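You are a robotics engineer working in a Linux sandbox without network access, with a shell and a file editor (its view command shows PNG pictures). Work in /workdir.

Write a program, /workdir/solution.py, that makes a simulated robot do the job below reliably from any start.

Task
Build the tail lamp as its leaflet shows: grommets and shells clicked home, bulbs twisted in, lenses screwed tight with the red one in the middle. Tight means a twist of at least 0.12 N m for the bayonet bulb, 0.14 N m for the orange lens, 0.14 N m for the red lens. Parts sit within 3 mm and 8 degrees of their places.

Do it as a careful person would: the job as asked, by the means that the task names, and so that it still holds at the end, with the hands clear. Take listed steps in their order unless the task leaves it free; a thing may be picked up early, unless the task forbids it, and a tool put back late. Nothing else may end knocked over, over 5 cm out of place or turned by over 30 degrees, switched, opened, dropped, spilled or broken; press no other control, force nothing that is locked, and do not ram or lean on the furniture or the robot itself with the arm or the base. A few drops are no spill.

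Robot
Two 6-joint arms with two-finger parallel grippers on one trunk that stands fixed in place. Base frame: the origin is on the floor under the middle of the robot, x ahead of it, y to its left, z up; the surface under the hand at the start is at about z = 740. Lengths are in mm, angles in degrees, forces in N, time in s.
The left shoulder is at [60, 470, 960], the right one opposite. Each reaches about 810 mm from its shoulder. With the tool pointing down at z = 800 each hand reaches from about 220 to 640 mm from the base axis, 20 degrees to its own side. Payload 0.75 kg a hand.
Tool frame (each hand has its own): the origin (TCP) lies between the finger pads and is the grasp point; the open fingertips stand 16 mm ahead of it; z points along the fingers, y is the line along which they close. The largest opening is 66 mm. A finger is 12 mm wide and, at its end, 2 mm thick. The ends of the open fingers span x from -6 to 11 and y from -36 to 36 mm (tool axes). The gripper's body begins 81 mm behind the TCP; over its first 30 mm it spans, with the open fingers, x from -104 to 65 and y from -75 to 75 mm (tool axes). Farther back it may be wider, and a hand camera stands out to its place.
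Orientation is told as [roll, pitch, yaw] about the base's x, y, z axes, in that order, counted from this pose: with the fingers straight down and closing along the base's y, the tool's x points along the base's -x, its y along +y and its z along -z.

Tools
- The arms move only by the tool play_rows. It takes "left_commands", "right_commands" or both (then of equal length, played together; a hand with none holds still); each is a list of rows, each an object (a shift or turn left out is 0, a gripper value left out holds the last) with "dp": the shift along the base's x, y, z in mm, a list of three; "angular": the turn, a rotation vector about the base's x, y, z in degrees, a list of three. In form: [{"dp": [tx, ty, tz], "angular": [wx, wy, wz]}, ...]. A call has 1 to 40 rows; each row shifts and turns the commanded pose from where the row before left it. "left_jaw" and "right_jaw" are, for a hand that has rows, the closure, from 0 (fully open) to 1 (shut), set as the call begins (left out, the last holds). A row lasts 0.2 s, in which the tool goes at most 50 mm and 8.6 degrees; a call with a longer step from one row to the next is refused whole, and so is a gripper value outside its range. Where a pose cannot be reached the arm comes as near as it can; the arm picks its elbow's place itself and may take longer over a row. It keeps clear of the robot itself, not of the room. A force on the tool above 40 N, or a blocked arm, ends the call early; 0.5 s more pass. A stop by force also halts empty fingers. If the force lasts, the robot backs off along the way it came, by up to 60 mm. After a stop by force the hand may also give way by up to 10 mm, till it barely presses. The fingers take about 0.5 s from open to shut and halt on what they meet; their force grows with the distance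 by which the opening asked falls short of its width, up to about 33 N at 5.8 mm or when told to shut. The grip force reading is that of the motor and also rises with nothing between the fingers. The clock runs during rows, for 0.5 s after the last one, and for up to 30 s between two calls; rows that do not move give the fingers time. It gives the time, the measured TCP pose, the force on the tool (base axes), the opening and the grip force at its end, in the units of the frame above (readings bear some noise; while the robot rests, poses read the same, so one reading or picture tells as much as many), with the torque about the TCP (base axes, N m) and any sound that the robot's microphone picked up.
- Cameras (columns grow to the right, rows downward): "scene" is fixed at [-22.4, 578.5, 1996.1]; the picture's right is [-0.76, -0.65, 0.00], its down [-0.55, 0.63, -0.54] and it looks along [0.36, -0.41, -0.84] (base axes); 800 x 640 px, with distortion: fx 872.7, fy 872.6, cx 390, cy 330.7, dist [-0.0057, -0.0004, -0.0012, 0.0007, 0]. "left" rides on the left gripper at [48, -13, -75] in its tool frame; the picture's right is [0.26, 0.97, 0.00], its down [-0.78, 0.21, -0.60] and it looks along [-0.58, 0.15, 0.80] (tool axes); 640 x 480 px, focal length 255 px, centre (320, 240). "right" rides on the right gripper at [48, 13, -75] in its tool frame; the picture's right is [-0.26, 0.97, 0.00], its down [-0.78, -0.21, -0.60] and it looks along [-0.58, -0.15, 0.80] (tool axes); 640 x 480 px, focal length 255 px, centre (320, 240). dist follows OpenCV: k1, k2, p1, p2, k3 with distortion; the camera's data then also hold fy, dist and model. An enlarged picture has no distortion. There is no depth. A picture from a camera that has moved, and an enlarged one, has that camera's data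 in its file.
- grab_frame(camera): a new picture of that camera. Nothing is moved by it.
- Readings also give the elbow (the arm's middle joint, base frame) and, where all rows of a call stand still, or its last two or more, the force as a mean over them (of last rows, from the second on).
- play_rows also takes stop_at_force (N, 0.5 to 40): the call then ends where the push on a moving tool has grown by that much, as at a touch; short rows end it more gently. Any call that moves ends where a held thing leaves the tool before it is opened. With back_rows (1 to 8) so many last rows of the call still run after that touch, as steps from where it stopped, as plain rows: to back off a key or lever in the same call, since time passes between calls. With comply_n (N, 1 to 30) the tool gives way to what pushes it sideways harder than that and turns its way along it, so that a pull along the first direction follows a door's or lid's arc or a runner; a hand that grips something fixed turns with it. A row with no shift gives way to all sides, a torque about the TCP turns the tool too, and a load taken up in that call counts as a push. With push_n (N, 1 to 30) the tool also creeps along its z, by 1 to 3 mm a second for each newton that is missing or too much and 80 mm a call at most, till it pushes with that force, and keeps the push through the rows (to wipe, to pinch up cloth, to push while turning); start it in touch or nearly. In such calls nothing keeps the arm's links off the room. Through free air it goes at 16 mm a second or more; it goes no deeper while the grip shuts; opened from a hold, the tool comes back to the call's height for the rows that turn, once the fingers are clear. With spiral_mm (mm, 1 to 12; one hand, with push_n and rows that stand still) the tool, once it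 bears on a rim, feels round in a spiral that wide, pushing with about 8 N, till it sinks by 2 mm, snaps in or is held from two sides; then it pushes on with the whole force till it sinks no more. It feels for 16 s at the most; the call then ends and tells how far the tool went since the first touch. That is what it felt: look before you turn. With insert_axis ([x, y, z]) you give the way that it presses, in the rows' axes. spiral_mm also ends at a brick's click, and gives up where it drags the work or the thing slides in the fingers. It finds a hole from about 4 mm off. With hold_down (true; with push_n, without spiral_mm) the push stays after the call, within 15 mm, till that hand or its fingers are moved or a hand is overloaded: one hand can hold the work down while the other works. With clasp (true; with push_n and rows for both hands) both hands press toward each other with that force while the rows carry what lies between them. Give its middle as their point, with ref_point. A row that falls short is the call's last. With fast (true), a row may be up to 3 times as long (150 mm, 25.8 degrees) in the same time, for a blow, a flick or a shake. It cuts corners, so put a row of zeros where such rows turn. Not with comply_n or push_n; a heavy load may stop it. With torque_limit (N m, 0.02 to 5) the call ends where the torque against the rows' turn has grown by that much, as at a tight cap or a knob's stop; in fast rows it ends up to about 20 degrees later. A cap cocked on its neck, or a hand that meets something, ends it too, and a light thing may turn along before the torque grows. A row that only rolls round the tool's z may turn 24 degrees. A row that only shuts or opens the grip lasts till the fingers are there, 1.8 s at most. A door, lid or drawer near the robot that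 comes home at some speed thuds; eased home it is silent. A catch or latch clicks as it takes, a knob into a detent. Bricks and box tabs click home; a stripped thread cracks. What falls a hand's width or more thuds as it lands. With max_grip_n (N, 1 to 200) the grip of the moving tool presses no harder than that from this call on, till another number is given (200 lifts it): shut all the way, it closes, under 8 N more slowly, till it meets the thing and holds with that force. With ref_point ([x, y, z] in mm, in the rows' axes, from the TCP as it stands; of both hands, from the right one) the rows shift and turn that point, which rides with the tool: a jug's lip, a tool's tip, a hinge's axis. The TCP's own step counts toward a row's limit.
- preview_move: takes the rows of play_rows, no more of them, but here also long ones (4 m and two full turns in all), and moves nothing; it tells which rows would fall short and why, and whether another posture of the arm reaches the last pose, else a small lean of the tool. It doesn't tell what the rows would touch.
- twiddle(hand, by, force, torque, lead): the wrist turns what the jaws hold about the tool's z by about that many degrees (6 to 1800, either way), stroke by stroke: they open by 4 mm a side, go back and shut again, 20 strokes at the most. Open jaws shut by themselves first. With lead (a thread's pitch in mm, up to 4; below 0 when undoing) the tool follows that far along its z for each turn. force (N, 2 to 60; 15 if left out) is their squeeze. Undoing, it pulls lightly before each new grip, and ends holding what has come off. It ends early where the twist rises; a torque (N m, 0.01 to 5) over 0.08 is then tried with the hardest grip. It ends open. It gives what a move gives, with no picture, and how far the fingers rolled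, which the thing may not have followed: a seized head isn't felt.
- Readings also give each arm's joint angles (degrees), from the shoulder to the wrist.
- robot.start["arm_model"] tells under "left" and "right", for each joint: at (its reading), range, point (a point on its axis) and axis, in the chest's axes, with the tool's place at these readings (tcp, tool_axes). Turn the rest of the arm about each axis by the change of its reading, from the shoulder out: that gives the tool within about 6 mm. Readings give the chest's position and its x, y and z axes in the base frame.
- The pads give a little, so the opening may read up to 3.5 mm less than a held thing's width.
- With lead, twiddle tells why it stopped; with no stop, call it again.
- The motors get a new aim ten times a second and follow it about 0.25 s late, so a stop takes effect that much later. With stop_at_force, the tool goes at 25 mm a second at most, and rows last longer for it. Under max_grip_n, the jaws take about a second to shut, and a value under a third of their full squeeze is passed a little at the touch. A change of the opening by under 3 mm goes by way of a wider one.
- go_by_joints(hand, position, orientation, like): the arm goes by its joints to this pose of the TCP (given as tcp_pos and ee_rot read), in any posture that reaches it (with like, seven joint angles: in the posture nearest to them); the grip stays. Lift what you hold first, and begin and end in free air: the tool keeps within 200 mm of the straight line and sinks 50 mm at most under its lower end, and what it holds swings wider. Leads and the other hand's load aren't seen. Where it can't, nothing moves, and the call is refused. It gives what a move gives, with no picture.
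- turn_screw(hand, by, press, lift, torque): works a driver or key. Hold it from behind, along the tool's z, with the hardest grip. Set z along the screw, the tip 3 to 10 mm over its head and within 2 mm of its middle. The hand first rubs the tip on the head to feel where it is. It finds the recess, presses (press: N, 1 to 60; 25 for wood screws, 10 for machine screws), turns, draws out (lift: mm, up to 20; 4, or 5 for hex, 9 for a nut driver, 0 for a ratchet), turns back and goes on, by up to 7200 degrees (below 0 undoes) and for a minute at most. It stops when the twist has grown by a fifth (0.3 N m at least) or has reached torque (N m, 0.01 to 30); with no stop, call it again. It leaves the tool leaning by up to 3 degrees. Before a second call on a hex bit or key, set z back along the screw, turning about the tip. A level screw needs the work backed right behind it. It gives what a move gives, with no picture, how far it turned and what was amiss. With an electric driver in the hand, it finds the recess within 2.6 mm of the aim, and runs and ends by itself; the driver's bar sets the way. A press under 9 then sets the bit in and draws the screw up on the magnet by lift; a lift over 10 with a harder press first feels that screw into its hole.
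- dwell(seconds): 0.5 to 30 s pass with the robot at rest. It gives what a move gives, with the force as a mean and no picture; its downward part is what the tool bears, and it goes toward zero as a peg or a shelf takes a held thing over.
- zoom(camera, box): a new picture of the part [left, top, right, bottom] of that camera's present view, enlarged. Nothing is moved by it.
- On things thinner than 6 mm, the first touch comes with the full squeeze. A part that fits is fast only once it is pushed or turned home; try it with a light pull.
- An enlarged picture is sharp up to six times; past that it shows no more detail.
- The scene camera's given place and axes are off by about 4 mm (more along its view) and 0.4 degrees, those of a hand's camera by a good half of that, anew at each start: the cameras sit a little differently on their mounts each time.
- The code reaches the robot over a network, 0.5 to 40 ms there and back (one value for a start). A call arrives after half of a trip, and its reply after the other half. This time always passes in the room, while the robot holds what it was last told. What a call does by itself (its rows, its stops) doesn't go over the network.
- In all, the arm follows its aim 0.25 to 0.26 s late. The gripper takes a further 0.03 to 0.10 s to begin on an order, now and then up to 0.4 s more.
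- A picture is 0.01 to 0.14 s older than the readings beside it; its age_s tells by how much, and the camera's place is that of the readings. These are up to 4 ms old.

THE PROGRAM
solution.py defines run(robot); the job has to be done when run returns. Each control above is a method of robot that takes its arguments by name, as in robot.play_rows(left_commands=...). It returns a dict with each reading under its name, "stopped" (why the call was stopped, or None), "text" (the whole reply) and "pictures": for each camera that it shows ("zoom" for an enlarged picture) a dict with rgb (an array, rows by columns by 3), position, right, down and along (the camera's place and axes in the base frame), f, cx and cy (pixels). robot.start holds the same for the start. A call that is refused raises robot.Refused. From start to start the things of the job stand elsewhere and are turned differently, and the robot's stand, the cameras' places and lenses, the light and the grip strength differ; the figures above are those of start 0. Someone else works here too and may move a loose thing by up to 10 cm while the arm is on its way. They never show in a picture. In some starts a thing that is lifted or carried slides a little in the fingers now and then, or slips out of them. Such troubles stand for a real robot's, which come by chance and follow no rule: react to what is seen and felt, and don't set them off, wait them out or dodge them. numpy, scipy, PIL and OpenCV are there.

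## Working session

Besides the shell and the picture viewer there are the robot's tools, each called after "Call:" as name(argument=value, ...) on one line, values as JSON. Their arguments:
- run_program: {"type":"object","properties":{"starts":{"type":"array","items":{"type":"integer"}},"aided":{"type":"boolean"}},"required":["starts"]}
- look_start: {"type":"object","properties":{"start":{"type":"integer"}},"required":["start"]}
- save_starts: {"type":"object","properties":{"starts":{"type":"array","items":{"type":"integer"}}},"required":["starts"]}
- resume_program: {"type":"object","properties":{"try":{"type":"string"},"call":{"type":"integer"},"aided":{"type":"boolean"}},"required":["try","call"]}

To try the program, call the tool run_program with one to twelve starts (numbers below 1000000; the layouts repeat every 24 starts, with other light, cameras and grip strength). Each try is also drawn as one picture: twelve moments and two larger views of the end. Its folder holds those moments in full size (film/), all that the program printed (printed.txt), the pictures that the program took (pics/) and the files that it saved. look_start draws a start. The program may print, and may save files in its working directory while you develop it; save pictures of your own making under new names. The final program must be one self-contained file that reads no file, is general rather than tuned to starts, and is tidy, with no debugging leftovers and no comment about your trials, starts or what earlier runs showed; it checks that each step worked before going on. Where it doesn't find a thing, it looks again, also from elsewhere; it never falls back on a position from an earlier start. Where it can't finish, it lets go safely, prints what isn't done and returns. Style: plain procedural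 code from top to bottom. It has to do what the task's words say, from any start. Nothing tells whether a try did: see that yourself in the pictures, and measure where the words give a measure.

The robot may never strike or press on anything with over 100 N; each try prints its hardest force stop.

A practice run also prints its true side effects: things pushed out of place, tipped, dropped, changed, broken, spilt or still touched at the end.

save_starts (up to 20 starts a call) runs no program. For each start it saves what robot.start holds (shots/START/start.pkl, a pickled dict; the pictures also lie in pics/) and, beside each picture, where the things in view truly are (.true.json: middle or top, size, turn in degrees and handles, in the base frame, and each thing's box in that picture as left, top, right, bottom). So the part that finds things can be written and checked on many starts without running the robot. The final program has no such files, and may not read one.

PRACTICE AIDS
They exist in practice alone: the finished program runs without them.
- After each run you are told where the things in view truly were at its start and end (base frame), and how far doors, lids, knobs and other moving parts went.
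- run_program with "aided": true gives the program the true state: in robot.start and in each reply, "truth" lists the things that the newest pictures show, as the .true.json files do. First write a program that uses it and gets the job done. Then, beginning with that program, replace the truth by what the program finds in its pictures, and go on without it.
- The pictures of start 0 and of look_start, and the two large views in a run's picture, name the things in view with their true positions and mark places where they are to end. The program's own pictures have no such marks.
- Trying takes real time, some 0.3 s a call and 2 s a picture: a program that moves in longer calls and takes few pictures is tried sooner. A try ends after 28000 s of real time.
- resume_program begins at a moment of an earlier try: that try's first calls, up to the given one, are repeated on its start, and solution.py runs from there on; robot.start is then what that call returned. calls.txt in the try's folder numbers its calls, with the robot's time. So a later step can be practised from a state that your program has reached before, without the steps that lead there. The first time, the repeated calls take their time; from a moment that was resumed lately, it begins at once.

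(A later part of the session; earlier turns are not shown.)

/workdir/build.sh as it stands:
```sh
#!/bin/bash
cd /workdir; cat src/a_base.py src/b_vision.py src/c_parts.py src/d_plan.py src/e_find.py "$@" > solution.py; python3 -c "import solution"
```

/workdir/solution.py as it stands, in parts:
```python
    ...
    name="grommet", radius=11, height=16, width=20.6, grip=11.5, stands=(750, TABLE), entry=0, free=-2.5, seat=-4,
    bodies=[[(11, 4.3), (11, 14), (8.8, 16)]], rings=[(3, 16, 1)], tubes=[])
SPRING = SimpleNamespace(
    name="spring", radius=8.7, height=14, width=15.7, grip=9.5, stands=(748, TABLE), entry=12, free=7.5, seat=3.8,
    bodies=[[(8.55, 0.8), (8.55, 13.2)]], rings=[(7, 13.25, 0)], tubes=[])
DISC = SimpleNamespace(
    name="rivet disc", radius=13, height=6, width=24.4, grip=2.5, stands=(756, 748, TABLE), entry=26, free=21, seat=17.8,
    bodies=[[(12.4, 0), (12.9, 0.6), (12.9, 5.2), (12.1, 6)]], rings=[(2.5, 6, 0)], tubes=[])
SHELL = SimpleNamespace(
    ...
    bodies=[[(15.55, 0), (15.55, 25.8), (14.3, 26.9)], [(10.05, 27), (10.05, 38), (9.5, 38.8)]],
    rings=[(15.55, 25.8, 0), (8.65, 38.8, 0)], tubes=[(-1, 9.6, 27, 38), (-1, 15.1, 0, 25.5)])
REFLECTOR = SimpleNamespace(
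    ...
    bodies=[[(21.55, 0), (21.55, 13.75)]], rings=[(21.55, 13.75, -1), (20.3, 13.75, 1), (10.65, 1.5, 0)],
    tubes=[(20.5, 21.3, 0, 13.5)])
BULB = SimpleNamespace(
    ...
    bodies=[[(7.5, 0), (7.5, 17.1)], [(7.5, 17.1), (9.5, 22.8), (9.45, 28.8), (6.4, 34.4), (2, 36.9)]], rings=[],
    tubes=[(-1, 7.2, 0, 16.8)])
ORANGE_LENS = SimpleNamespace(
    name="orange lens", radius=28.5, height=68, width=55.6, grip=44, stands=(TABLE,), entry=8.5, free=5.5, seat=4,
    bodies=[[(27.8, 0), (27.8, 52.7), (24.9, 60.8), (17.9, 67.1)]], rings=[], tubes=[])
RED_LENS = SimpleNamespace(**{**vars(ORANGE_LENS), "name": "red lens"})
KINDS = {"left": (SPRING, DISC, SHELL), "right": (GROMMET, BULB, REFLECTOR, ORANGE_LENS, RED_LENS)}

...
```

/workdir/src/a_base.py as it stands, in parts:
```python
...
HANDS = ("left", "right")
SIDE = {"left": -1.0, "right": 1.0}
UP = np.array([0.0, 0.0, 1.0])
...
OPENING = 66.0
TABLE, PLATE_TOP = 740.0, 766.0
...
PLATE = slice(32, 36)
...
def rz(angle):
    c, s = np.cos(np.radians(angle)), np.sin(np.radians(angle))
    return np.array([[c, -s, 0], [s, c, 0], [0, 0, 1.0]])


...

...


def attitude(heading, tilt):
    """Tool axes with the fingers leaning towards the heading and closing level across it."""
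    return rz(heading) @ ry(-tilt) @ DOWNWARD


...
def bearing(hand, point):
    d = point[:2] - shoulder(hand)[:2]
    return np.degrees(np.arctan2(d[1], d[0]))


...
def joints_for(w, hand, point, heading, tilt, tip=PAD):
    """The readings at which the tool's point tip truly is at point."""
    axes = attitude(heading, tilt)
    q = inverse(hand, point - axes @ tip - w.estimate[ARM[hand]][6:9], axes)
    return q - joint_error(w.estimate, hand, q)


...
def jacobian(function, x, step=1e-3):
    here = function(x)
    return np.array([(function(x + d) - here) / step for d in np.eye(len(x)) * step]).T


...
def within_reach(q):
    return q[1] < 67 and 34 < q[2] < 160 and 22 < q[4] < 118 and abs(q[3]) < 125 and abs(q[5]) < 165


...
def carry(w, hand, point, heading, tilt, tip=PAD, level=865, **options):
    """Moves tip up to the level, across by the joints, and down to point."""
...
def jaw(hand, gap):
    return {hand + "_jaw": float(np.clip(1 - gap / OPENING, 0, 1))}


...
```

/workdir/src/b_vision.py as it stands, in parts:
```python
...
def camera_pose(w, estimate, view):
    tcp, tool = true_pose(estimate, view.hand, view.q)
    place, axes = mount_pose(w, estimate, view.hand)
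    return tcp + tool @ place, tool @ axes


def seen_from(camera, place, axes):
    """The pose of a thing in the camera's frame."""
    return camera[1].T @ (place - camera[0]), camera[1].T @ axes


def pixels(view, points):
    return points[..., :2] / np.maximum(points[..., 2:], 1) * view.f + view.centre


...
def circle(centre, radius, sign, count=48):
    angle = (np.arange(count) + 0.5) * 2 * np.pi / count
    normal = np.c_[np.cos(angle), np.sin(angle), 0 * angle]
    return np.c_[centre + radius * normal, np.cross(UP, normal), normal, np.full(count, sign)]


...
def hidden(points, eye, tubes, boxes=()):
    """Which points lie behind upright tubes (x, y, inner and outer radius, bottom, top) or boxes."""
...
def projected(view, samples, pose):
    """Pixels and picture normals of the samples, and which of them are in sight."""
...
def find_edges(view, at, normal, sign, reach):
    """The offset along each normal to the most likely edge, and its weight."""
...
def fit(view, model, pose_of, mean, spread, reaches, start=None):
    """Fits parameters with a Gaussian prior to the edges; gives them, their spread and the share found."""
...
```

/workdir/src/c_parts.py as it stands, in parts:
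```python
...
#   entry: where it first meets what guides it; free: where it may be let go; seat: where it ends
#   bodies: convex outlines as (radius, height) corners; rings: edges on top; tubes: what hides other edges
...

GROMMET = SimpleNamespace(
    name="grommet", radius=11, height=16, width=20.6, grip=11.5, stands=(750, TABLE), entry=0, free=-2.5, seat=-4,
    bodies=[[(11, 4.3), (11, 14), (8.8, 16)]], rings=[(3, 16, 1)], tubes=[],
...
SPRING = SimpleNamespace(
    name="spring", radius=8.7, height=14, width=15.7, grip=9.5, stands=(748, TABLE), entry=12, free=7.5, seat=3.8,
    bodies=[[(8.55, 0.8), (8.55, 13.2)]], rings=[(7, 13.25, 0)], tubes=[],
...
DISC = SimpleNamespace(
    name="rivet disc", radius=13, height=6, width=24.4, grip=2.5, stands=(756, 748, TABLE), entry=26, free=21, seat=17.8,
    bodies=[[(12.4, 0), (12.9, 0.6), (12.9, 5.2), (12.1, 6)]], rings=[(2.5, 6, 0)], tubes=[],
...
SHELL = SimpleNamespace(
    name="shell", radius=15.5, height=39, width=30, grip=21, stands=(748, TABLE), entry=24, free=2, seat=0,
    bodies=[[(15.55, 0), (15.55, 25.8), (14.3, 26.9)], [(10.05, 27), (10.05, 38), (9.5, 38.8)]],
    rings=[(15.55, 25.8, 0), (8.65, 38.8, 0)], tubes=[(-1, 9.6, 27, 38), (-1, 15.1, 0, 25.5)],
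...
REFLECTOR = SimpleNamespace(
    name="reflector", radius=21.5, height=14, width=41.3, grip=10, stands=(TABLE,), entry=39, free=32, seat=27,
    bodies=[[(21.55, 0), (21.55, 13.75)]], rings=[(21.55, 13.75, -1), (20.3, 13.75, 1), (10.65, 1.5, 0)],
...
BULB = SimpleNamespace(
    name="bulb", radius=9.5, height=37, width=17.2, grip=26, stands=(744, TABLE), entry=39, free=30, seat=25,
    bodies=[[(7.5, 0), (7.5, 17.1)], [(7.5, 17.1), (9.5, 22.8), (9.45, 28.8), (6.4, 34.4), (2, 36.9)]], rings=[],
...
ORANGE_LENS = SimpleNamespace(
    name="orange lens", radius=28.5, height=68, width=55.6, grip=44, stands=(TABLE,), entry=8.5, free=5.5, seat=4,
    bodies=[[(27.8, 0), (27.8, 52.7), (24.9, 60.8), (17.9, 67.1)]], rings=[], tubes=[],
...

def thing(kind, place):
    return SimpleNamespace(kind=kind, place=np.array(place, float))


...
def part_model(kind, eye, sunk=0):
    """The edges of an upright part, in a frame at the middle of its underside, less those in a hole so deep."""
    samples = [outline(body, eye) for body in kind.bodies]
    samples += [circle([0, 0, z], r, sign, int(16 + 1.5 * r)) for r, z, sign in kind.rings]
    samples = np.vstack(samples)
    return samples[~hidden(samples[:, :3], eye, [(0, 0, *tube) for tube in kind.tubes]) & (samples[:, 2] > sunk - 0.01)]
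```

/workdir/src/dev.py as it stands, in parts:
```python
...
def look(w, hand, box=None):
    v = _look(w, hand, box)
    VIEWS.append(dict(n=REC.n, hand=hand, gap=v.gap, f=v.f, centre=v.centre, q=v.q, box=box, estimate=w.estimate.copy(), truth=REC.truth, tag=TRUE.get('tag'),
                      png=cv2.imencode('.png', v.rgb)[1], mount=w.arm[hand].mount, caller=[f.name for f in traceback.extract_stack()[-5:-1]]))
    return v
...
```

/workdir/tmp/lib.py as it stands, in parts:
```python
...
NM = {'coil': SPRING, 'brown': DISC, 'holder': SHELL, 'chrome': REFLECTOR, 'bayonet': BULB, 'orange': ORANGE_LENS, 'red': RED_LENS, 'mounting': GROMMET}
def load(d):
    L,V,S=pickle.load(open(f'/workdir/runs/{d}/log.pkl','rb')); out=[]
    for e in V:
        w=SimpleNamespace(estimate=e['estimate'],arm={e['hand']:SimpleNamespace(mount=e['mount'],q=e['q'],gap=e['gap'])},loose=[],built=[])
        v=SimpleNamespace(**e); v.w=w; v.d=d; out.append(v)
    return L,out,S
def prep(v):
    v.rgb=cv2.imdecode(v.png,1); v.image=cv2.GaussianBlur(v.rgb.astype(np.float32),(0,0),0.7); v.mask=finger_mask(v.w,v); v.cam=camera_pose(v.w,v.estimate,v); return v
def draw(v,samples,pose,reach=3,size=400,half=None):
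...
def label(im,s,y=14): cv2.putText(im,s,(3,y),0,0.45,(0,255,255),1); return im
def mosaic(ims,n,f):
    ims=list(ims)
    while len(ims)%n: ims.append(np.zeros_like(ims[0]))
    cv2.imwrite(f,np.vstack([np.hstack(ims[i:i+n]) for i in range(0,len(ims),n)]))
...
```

```bash
cd /workdir && python3 - <<'EOF'
import re
s=open('src/c_parts.py').read()
s=s.replace('''#   bodies: convex outlines as (radius, height) corners; rings: edges on top; tubes: what hides other edges
''','''#   bodies: convex outlines as (radius, height) corners; rings: edges on top; tubes: what hides other edges
#   colour: bounds of its brightness, log(red / green) and log(green / blue), all against the table's grey
''')
s=s.replace('''rings=[(3, 16, 1)], tubes=[])''','''rings=[(3, 16, 1)], tubes=[],
    count=2, colour=[(0, 0.6), (-0.15, 0.15), (-0.2, 0.2)])''')
s=s.replace('''rings=[(7, 13.25, 0)], tubes=[])''','''rings=[(7, 13.25, 0)], tubes=[],
    count=3, colour=[(0.2, 1.2), (-0.1, 0.25), (-0.1, 0.45)])''')
s=s.replace('''rings=[(2.5, 6, 0)], tubes=[])''','''rings=[(2.5, 6, 0)], tubes=[],
    count=3, colour=[(0.1, 1.1), (0.08, 0.6), (-0.1, 0.45)])''')
s=s.replace('''tubes=[(-1, 9.6, 27, 38), (-1, 15.1, 0, 25.5)])''','''tubes=[(-1, 9.6, 27, 38), (-1, 15.1, 0, 25.5)],
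    count=3, colour=[(0.2, 1.4), (-0.12, 0.2), (-0.12, 0.3)])''')
s=s.replace('''    tubes=[(20.5, 21.3, 0, 13.5)])''','''    tubes=[(20.5, 21.3, 0, 13.5)], count=3, colour=[(0.35, 1.4), (-0.1, 0.1), (-0.15, 0.15)])''')
s=s.replace('''    tubes=[(-1, 7.2, 0, 16.8)])''','''    tubes=[(-1, 7.2, 0, 16.8)], count=3, colour=[(0.7, 1.5), (-0.08, 0.16), (-0.1, 0.35)])''')
s=s.replace('''rings=[], tubes=[])
RED_LENS = SimpleNamespace(**{**vars(ORANGE_LENS), "name": "red lens"})
KINDS = {"left": (SPRING, DISC, SHELL), "right": (GROMMET, BULB, REFLECTOR, ORANGE_LENS, RED_LENS)}''','''rings=[], tubes=[],
    count=2, colour=[(0.3, 1.1), (0.35, 1.0), (0.6, 4)])
RED_LENS = SimpleNamespace(**{**vars(ORANGE_LENS), "name": "red lens", "count": 1,
                              "colour": [(0.15, 0.9), (0.9, 4), (-0.8, 0.4)]})
KINDS = {"left": (SHELL, DISC, SPRING), "right": (ORANGE_LENS, RED_LENS, REFLECTOR, GROMMET, BULB)}''')
open('src/c_parts.py','w').write(s)
EOF
cat > src/e_find.py <<'EOF'


# ---------------------------------------------------------------- finding parts

WIDE = [100, 0, 540, 330]


def close_look(w, hand, point, radius):
    """An enlarged picture of a ball round point."""
    arm = w.arm[hand]
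    place = seen_from(camera_pose(w, w.estimate, SimpleNamespace(hand=hand, q=arm.q)), point, np.eye(3))[0]
    half = np.array([4 / 3, 1]) * np.clip(radius * arm.f * np.linalg.norm(place) / place[2] ** 2, 42, 239)
    middle = np.clip(pixels(arm, place), half, [640, 480] - half)
    return look(w, hand, [int(v) for v in np.r_[middle - half, middle + half]])


def edge_field(view, blur):
    """The direction of the edges as a doubled angle, so that light on dark counts like dark on light."""
    image = cv2.GaussianBlur(np.sqrt(view.image + 4), (0, 0), blur)
    gx, gy = cv2.Sobel(image, -1, 1, 0) / 8, cv2.Sobel(image, -1, 0, 1) / 8
    field = np.dstack([(gx * gx - gy * gy).sum(2), 2 * (gx * gy).sum(2)])
    field /= (gx * gx + gy * gy).sum(2, keepdims=True) + 0.026 / blur ** 2
    return cv2.GaussianBlur(field * ~view.mask[..., None], (0, 0), blur)


def match(view, field, samples, pose, shifts):
    """How well the edges follow the model at each of these shifts, given in the camera's axes."""
    normal = projected(view, samples, pose)[1]
    doubled = np.c_[normal[:, 0] ** 2 - normal[:, 1] ** 2, 2 * normal.prod(1)]
    at = pixels(view, shifts[:, None] + (samples[:, :3] @ pose[1].T + pose[0]))
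    return (cv2.remap(field, at.astype(np.float32), None, cv2.INTER_LINEAR) * doubled).sum(2).mean(1)


def standing(part):
    """The model of a part at its place; a bulb stands in a hole of its strip."""
    sunk = 10 if part.kind is BULB and abs(part.place[2] - BULB.stands[0]) < 1 else 0
    return lambda eye: part_model(part.kind, eye, sunk)


def colour_fits(view, camera, part):
    kind, sample = part.kind, view.image[::6, ::6][~view.mask[::6, ::6]]
    grey = sample[(sample.min(1) > 0.62 * sample.max(1)) & (sample.max(1) > 55)]
    top = np.vstack([circle(part.place + UP * kind.height * (0.75 if kind.height > 30 else 0.9), kind.radius * share, 0, 16)
                     for share in (0.45, 0.75)])
    at = pixels(view, (top[None, :, :3] - camera[0]) @ camera[1]).astype(np.float32)
    colour = np.median(cv2.remap(view.image, at, None, cv2.INTER_LINEAR, borderMode=cv2.BORDER_REPLICATE)[0], axis=0)
    colour = (colour + 1) / (np.median(grey, axis=0) if len(grey) > 50 else 130)
    return all(low < value < high for value, (low, high) in zip([colour.mean(), *-np.diff(np.log(colour))], kind.colour))


def tube_round(part, margin=0):
    return (*part.place[:2], -1, part.kind.radius + margin, part.place[2], part.place[2] + part.kind.height + margin)


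def over_plate(w, points, margin=0):
    return (abs((points - w.estimate[PLATE][:3]) @ rz(w.estimate[PLATE][3]))[..., :2] < [35 + margin, 155 + margin]).all(-1)


def candidates(view, camera, field, kind):
    """The places on the table where the edges best follow this kind of part, the best first."""
    grid = np.mgrid[-15.2:16:1.6, -15.2:16:1.6, 0:1].reshape(3, -1).T
    out = []
    for x, y in np.mgrid[200:860:32, -560:561:32].reshape(2, -1).T:
        part = thing(kind, [x, y, kind.stands[0]])
        pose = seen_from(camera, part.place, np.eye(3))
        if np.linalg.norm(pose[0]) < 380 and pose[0][2] > 40 and (abs(pixels(view, pose[0]) - [320, 240]) < [350, 270]).all():
            score = match(view, field, standing(part)(camera[0] - part.place), pose, grid @ camera[1])
            out.append((score.max(), thing(kind, part.place + grid[score.argmax()])))
    return [(score, part) for score, part in sorted(out, key=lambda pair: -pair[0]) if score > 0.36]


def detect(w, view, kinds):
    """The upright loose parts of these kinds that the picture shows."""
    camera, field = camera_pose(w, w.estimate, view), edge_field(view, 0.8)
    parts = []
    for kind in kinds:
        for score, part in candidates(view, camera, field, kind):
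            middle = part.place + UP * kind.height / 2
            if (over_plate(w, part.place, kind.radius / 2) or not colour_fits(view, camera, part)
                    or hidden(middle[None], camera[0], [tube_round(other, 1) for other in parts + w.built])[0]
                    or any(apart(part.place, other.place) < kind.radius + other.kind.radius - 3 for other in parts)):
                continue
            part.place[:2], _, found = fit(view, standing(part), lambda x: seen_from(camera, np.r_[x, part.place[2]], np.eye(3)),
                                           part.place[:2], np.eye(2) * 4, (3, 2, 2))
            part.merit = score + found
            if part.merit > 1.15 and found > 0.55:
                parts.append(part)
    return parts


def in_plain_sight(w, view, part, parts):
    camera = camera_pose(w, w.estimate, view)
    pose, samples = seen_from(camera, part.place, np.eye(3)), standing(part)(camera[0] - part.place)
    behind = hidden(samples[:, :3] + part.place, camera[0], [tube_round(other) for other in parts + w.built if other is not part])
    return np.linalg.norm(pose[0]) < 260 and np.mean(projected(view, samples, pose)[2] & ~behind) > 0.9


def take_stock(w, view, kinds):
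    """Brings the list of loose parts up to date with a picture."""
    seen = detect(w, view, kinds)
    for part in seen:
        known = [other for other in w.loose if other.kind is part.kind and apart(part.place, other.place) < 9]
        if not known:
            w.loose.append(part)
        elif apart(part.place, known[0].place) > 4 and part.merit > 1.35:
            known[0].place = part.place


def look_over(w, hand, spot):
    """A picture of the table round spot from high above."""
    heading = bearing(hand, spot)
    for tilt in range(0, 45, 5):
        point = np.r_[spot, TABLE + 190] - rz(heading)[:, 0] * 190 * np.tan(np.radians(tilt + 12))
        if within_reach(joints_for(w, hand, point, heading, tilt)):
            break
    carry(w, hand, point, heading, tilt, **jaw(hand, OPENING))
    return look(w, hand, WIDE)


def spots_round(hand, centre):
    """Spots on this hand's side of the table, the nearest to centre first."""
    spots = [np.array([x, -SIDE[hand] * y]) for x in (290.0, 410.0, 540.0, 680.0) for y in (0, 120, 245, 370, 490)]
    return sorted(spots, key=lambda spot: np.linalg.norm(spot - centre[:2]))
EOF
python3 - <<'EOF'
s=open('/workdir/src/a_base.py').read()
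s=s.replace('''def attitude(heading, tilt):''','''def apart(a, b):
    """The level distance between two points."""
    return np.linalg.norm(a[:2] - b[:2])


def attitude(heading, tilt):''')
open('/workdir/src/a_base.py','w').write(s)
EOF
cat >> tmp/lib.py <<'EOF'
def truths(V):
    T = []
    for v in V:
        for t in v.truth:
            k = NM.get(t['name'].split()[0])
            if k and not any(np.linalg.norm(u.place[:2] - t['centre'][:2]) < 3 and u.kind is k for u in T): T.append(thing(k, np.r_[t['centre'][:2], k.stands[0]]))
    B = sorted([t.place for t in T if t.kind is BULB], key=lambda p: -p[1]); dd = B[-1] - B[0]; dd *= 45 / np.linalg.norm(dd)
    for i in range(2, 5):
        p = B[0] + i * dd
        if not any(np.linalg.norm(u.place[:2] - p[:2]) < 9 for u in T): T.append(thing(BULB if i < 3 else GROMMET, np.r_[p[:2], 744 if i < 3 else 750]))
    return T
EOF
cat > tmp/det2.py <<'EOF'
exec(open('/workdir/tmp/lib.py').read())
from multiprocessing import Pool
def one(d):
    L, V, S = load(d); T = truths(V); out = []; ims = []; ok = []
    for v in V:
        if v.tag is None or (v.tag[0] == 'hover' and v.box is not None): continue
        prep(v); D = detect(v.w, v, KINDS[v.hand])
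        def crop(p, s):
            return label(label(draw(v, standing(p)(v.cam[0] - p.place), seen_from(v.cam, p.place, np.eye(3)), 2, 160, 40), s), '%s/%d' % (d[9:], v.n), 155)
        for p in D:
            if not any(u.kind is p.kind and apart(u.place, p.place) < 9 for u in T): ims.append(crop(p, 'F %s %.2f' % (p.kind.name[:6], p.merit)))
            else: ok.append((p.kind.name, p.merit))
        for u in T:
            if u.kind in KINDS[v.hand] and not any(u.kind is p.kind and apart(u.place, p.place) < 9 for p in D) and in_plain_sight(v.w, v, u, T): ims.append(crop(u, 'M %s' % u.kind.name[:6]))
        del v.image, v.rgb, v.mask
    return ims, ok
with Pool(2) as p: R = p.map(one, [d[5:] for d in sorted(glob.glob('runs/023_*'))])
ims = sum([r[0] for r in R], []); ok = sum([r[1] for r in R], []); print(len(ims), len(ok)); mosaic(ims[:96], 12, 'tmp/a.png')
for k in set(o[0] for o in ok): print(k, np.percentile([o[1] for o in ok if o[0] == k], [0, 5, 25, 50]))
EOF
time OMP_NUM_THREADS=1 OPENBLAS_NUM_THREADS=1 python3 tmp/det2.py
```

```text
117 1283
grommet [1.19 1.41 1.69 1.84]
spring [1.15 1.21 1.33 1.39]
rivet disc [1.2  1.32 1.44 1.52]
shell [1.17 1.25 1.38 1.45]
red lens [1.25 1.37 1.65 1.79]
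reflector [1.15 1.17 1.28 1.46]
orange lens [1.2  1.26 1.48 1.66]
bulb [1.15 1.22 1.34 1.44]
real	2m48.491s
user	5m32.747s
sys	0m1.704s
```

View /workdir/tmp/a.png

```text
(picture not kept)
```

```bash
cd /workdir && cat > tmp/loc0.py <<'EOF'
exec(open('/workdir/tmp/lib.py').read())
from multiprocessing import Pool
KN = {k.name: k for h in HANDS for k in KINDS[h]}
def settle(w, view, part, span=8):
    camera = camera_pose(w, w.estimate, view); pose = seen_from(camera, part.place, np.eye(3))
    scale = view.f / pose[0][2]
    field = edge_field(view, max(0.8, 0.3 * scale))
    grid = np.mgrid[-span:span + .1:0.7, -span:span + .1:0.7, 0:1].reshape(3, -1).T
    score = match(view, field, standing(part)(camera[0] - part.place), pose, grid @ camera[1])
    start = part.place + grid[score.argmax()]
    x, sp, found = fit(view, standing(part), lambda x: seen_from(camera, x, np.eye(3)), start, np.diag([3, 3, ZS]) ** 2, [max(2, round(r * scale)) for r in (1.2, 0.9, 0.6, 0.5)])
    return x, found, score.max(), scale
ZS = float(sys.argv[1])
def one(d):
    L, V, S = load(d); out = []; rng = np.random.default_rng(0)
    for v in V:
        if v.tag is None or v.tag[0] != 'hover' or v.box is None: continue
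        prep(v); k = KN[v.tag[1]]; p = thing(k, v.tag[2] + np.r_[rng.uniform(-3, 3, 2), 0])
        x, found, s, scale = settle(v.w, v, p); q = thing(k, x); q0 = thing(k, v.tag[2])
        im = label(label(draw(v, standing(q0)(v.cam[0] - x), seen_from(v.cam, x, np.eye(3)), max(2, round(.5 * scale)), 240), '%.2f %.2f %s' % (found, s, (x - v.tag[2]).round(1))), '%s/%d t%d' % (d[9:], v.n, v.tag[3]), 235)
        alt = [settle(v.w, v, thing(k, v.cam[0] + (p.place - v.cam[0]) * (z - v.cam[0][2]) / (p.place[2] - v.cam[0][2])))[1:3] for z in k.stands[1:2]]
        out.append((k.name, x - v.tag[2], found, s, v.tag[3], im, alt))
    return out
with Pool(2) as p: R = sum(p.map(one, [d[5:] for d in sorted(glob.glob('runs/023_*'))]), [])
ims = []
for k in KN:
    r = sorted([x for x in R if x[0] == k], key=lambda x: x[2]); E = np.array([x[1] for x in r[1:]])
    print(k, len(r), 'mean', E.mean(0), 'sd', E.std(0), 'found', np.array([x[2] for x in r])[[0, 1, 2, len(r) // 2]], 'score', np.sort([x[3] for x in r])[[0, 1, 2, len(r) // 2]], 'alt margin', np.sort([x[2] + x[3] - sum(x[6][0]) for x in r if x[6]])[:4])
    ims += [x[5] for x in r[:3]] + [r[len(r) // 2][5]]
mosaic(ims, 8, 'tmp/a.png')
EOF
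time OMP_NUM_THREADS=1 OPENBLAS_NUM_THREADS=1 python3 tmp/loc0.py 5; OMP_NUM_THREADS=1 OPENBLAS_NUM_THREADS=1 python3 tmp/loc0.py 0.3
```

```text
shell 24 mean [0.01 0.05 0.86] sd [1.05 0.7  0.91] found [0.8  0.89 0.89 0.92] score [0.66 0.7  0.73 0.77] alt margin [0.45 0.46 0.49 0.49]
rivet disc 24 mean [ 0.6   0.42 -0.97] sd [1.09 0.63 0.66] found [0.83 0.85 0.87 0.91] score [0.65 0.68 0.73 0.77] alt margin [0.03 0.05 0.06 0.07]
spring 24 mean [ 0.11  0.22 -0.9 ] sd [1.45 0.54 1.87] found [0.07 0.71 0.76 0.85] score [0.08 0.71 0.71 0.77] alt margin [0.01 0.08 0.09 0.1 ]
orange lens 10 mean [ 0.28  0.28 -0.59] sd [2.27 1.66 1.13] found [0.66 0.7  0.71 0.73] score [0.37 0.43 0.48 0.59] alt margin []
red lens 11 mean [-0.13 -0.2   0.33] sd [0.93 0.75 0.82] found [0.68 0.68 0.73 0.85] score [0.68 0.69 0.71 0.8 ] alt margin []
reflector 24 mean [ 0.43 -0.19  0.61] sd [1.89 0.82 1.23] found [0.42 0.53 0.57 0.75] score [0.53 0.6  0.64 0.71] alt margin []
grommet 12 mean [-0.23 -0.4  -0.25] sd [1.64 1.44 0.72] found [0.96 0.96 0.97 1.  ] score [0.83 0.84 0.84 0.85] alt margin [0.32 0.32 0.33 0.34]
bulb 24 mean [ 0.51 -0.33  0.54] sd [1.25 1.03 0.69] found [0.58 0.62 0.67 0.77] score [0.64 0.64 0.66 0.72] alt margin [0.1  0.15 0.16 0.17]
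shell 24 mean [ 0.03 -0.    0.37] sd [1.05 0.85 0.46] found [0.59 0.62 0.65 0.91] score [0.66 0.7  0.73 0.77] alt margin [0.32 0.49 0.5  0.52]
rivet disc 24 mean [ 0.23  0.28 -0.26] sd [1.24 0.59 0.15] found [0.85 0.85 0.85 0.91] score [0.65 0.68 0.73 0.77] alt margin [0.21 0.21 0.25 0.27]
spring 24 mean [-0.21  0.18 -0.02] sd [1.22 0.54 0.13] found [0.06 0.67 0.8  0.89] score [0.08 0.71 0.71 0.77] alt margin [-0.    0.04  0.09  0.17]
orange lens 10 mean [ 0.91  0.56 -0.02] sd [2.   1.71 0.24] found [0.35 0.49 0.61 0.63] score [0.37 0.43 0.48 0.59] alt margin []
red lens 11 mean [-0.07 -0.2   0.14] sd [0.98 0.76 0.36] found [0.68 0.68 0.68 0.77] score [0.68 0.69 0.71 0.8 ] alt margin []
reflector 24 mean [0.54 0.1  0.16] sd [2.3  0.95 0.66] found [0.31 0.39 0.44 0.7 ] score [0.53 0.6  0.64 0.71] alt margin []
grommet 12 mean [ 0.11 -0.44 -0.  ] sd [1.72 1.4  0.1 ] found [0.8  0.95 0.95 1.  ] score [0.83 0.84 0.84 0.85] alt margin [0.77 0.9  0.93 0.96]
bulb 24 mean [ 0.6  -0.14  0.06] sd [1.28 1.21 0.12] found [0.59 0.6  0.62 0.74] score [0.64 0.64 0.66 0.72] alt margin [0.13 0.21 0.23 0.26]
real	0m7.672s
user	0m12.289s
sys	0m1.554s
```

View /workdir/tmp/a.png

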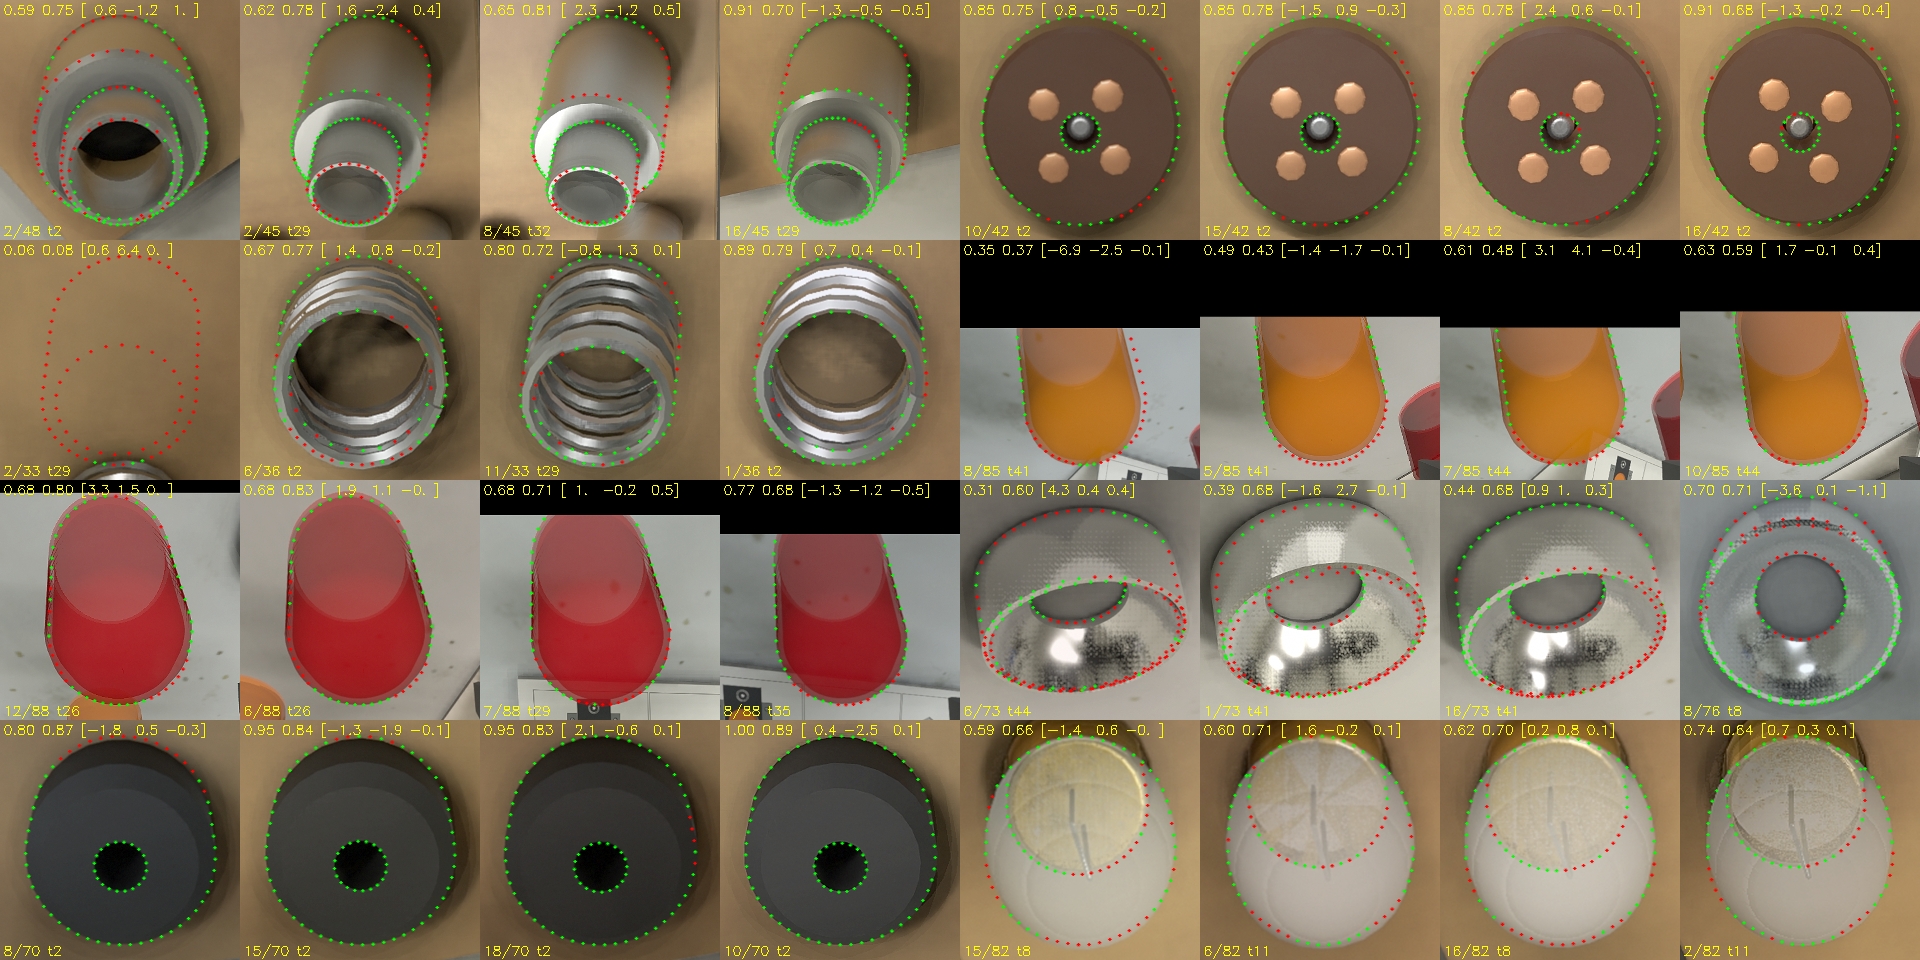

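```bash
cd /workdir && cat > tmp/prof.py <<'EOF'
exec(open('/workdir/tmp/lib.py').read())
import copy
KN = {k.name: k for h in HANDS for k in KINDS[h]}
items = []
for d in sorted(glob.glob('runs/023_*')):
    L, V, S = load(d[5:]); T = truths(V)
    for v in V:
        if v.tag is None or v.hand != 'right' or (v.tag[0] == 'hover' and 'lens' not in v.tag[1]): continue
        prep(v); keep = False
        for u in T:
            if 'lens' in u.kind.name:
                pose = seen_from(v.cam, u.place, np.eye(3)); sm = part_model(u.kind, v.cam[0] - u.place)
                if projected(v, sm, pose)[2].mean() > 0.85 and np.linalg.norm(pose[0]) < 240: items.append([v, u.place.copy(), u.place.copy()]); keep = True
        if not keep: del v.image, v.mask
        del v.rgb
print(len(items), [t for t in V[0].truth if 'lens' in t['name']][:1])
p0 = np.array([27.8, 27.8, 52.7, 26.5, 57, 23.5, 62, 17, 66, 9, 67.8])
def kind_of(p): return SimpleNamespace(bodies=[[(p[0], 0)] + [tuple(x) for x in p[1:].reshape(-1, 2)]], rings=[], tubes=[])
p = p0.copy()
for it, reach in enumerate((4, 3, 3, 2, 2, 2)):
    A, b, fs = np.diag(np.ones(len(p))) * 1.0, (p0 - p) * 1.0, []
    for item in items:
        v, x0, x = item; k = kind_of(p)
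        x, _, f = fit(v, lambda eye: part_model(k, eye), lambda x: seen_from(v.cam, x, np.eye(3)), x0, np.diag([3, 3, 0.15]) ** 2, (reach + 1, reach), x); item[2] = x; fs.append(f)
        pose = seen_from(v.cam, x, np.eye(3)); eye = v.cam[0] - x; sm = part_model(k, eye); at, n, s = projected(v, sm, pose); off, wt = find_edges(v, at, n, sm[:, 9], reach)
        def sh(z):
            ps = seen_from(v.cam, x + np.r_[z[-2:], 0], np.eye(3)); body = kind_of(z[:-2]).bodies[0]; ang = np.arange(96) * np.pi / 48
            pts = np.vstack([np.c_[r * np.cos(ang), r * np.sin(ang), h + 0 * ang] for r, h in body]); return (pixels(v, pts @ ps[1].T + ps[0]) @ n.T).max(0)
        J = jacobian(sh, np.r_[p, 0, 0], 0.1); W = s * wt / (1 + off ** 2); H = J.T @ (J * W[:, None]) + 1e-3 * np.eye(len(p) + 2); g = J.T @ (W * off); m = len(p)
        A += H[:m, :m] - H[:m, m:] @ np.linalg.solve(H[m:, m:], H[m:, :m]); b += g[:m] - H[:m, m:] @ np.linalg.solve(H[m:, m:], g[m:])
    p = p + np.linalg.solve(A, b); print(np.mean(fs).round(3), p)
EOF
OMP_NUM_THREADS=1 python3 tmp/prof.py
```

```text
17 [{'name': 'orange lens', 'centre': [656.0, -251.0, 774.0], 'size': [57.0, 57.0, 68.0], 'yaw': -63.0, 'tilt': 0, 'foot_top_z': [740.0, 808.0]}]
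0.883 [27.86 27.87 52.92 26.36 57.75 23.32 62.44 16.89 66.23  9.   67.8 ]
0.932 [27.9  27.91 53.   26.21 58.31 23.04 62.84 17.1  66.21  9.   67.8 ]
0.956 [27.95 27.94 53.02 26.2  58.45 22.78 63.16 16.9  66.29  9.   67.8 ]
0.912 [27.98 27.96 52.96 26.24 58.42 22.69 63.28 17.14 66.31  9.   67.8 ]
0.91 [28.   27.98 52.92 26.25 58.43 22.61 63.39 17.29 66.21  9.   67.8 ]
0.909 [28.01 27.99 52.89 26.26 58.44 22.55 63.46 17.16 66.32  9.   67.8 ]
```

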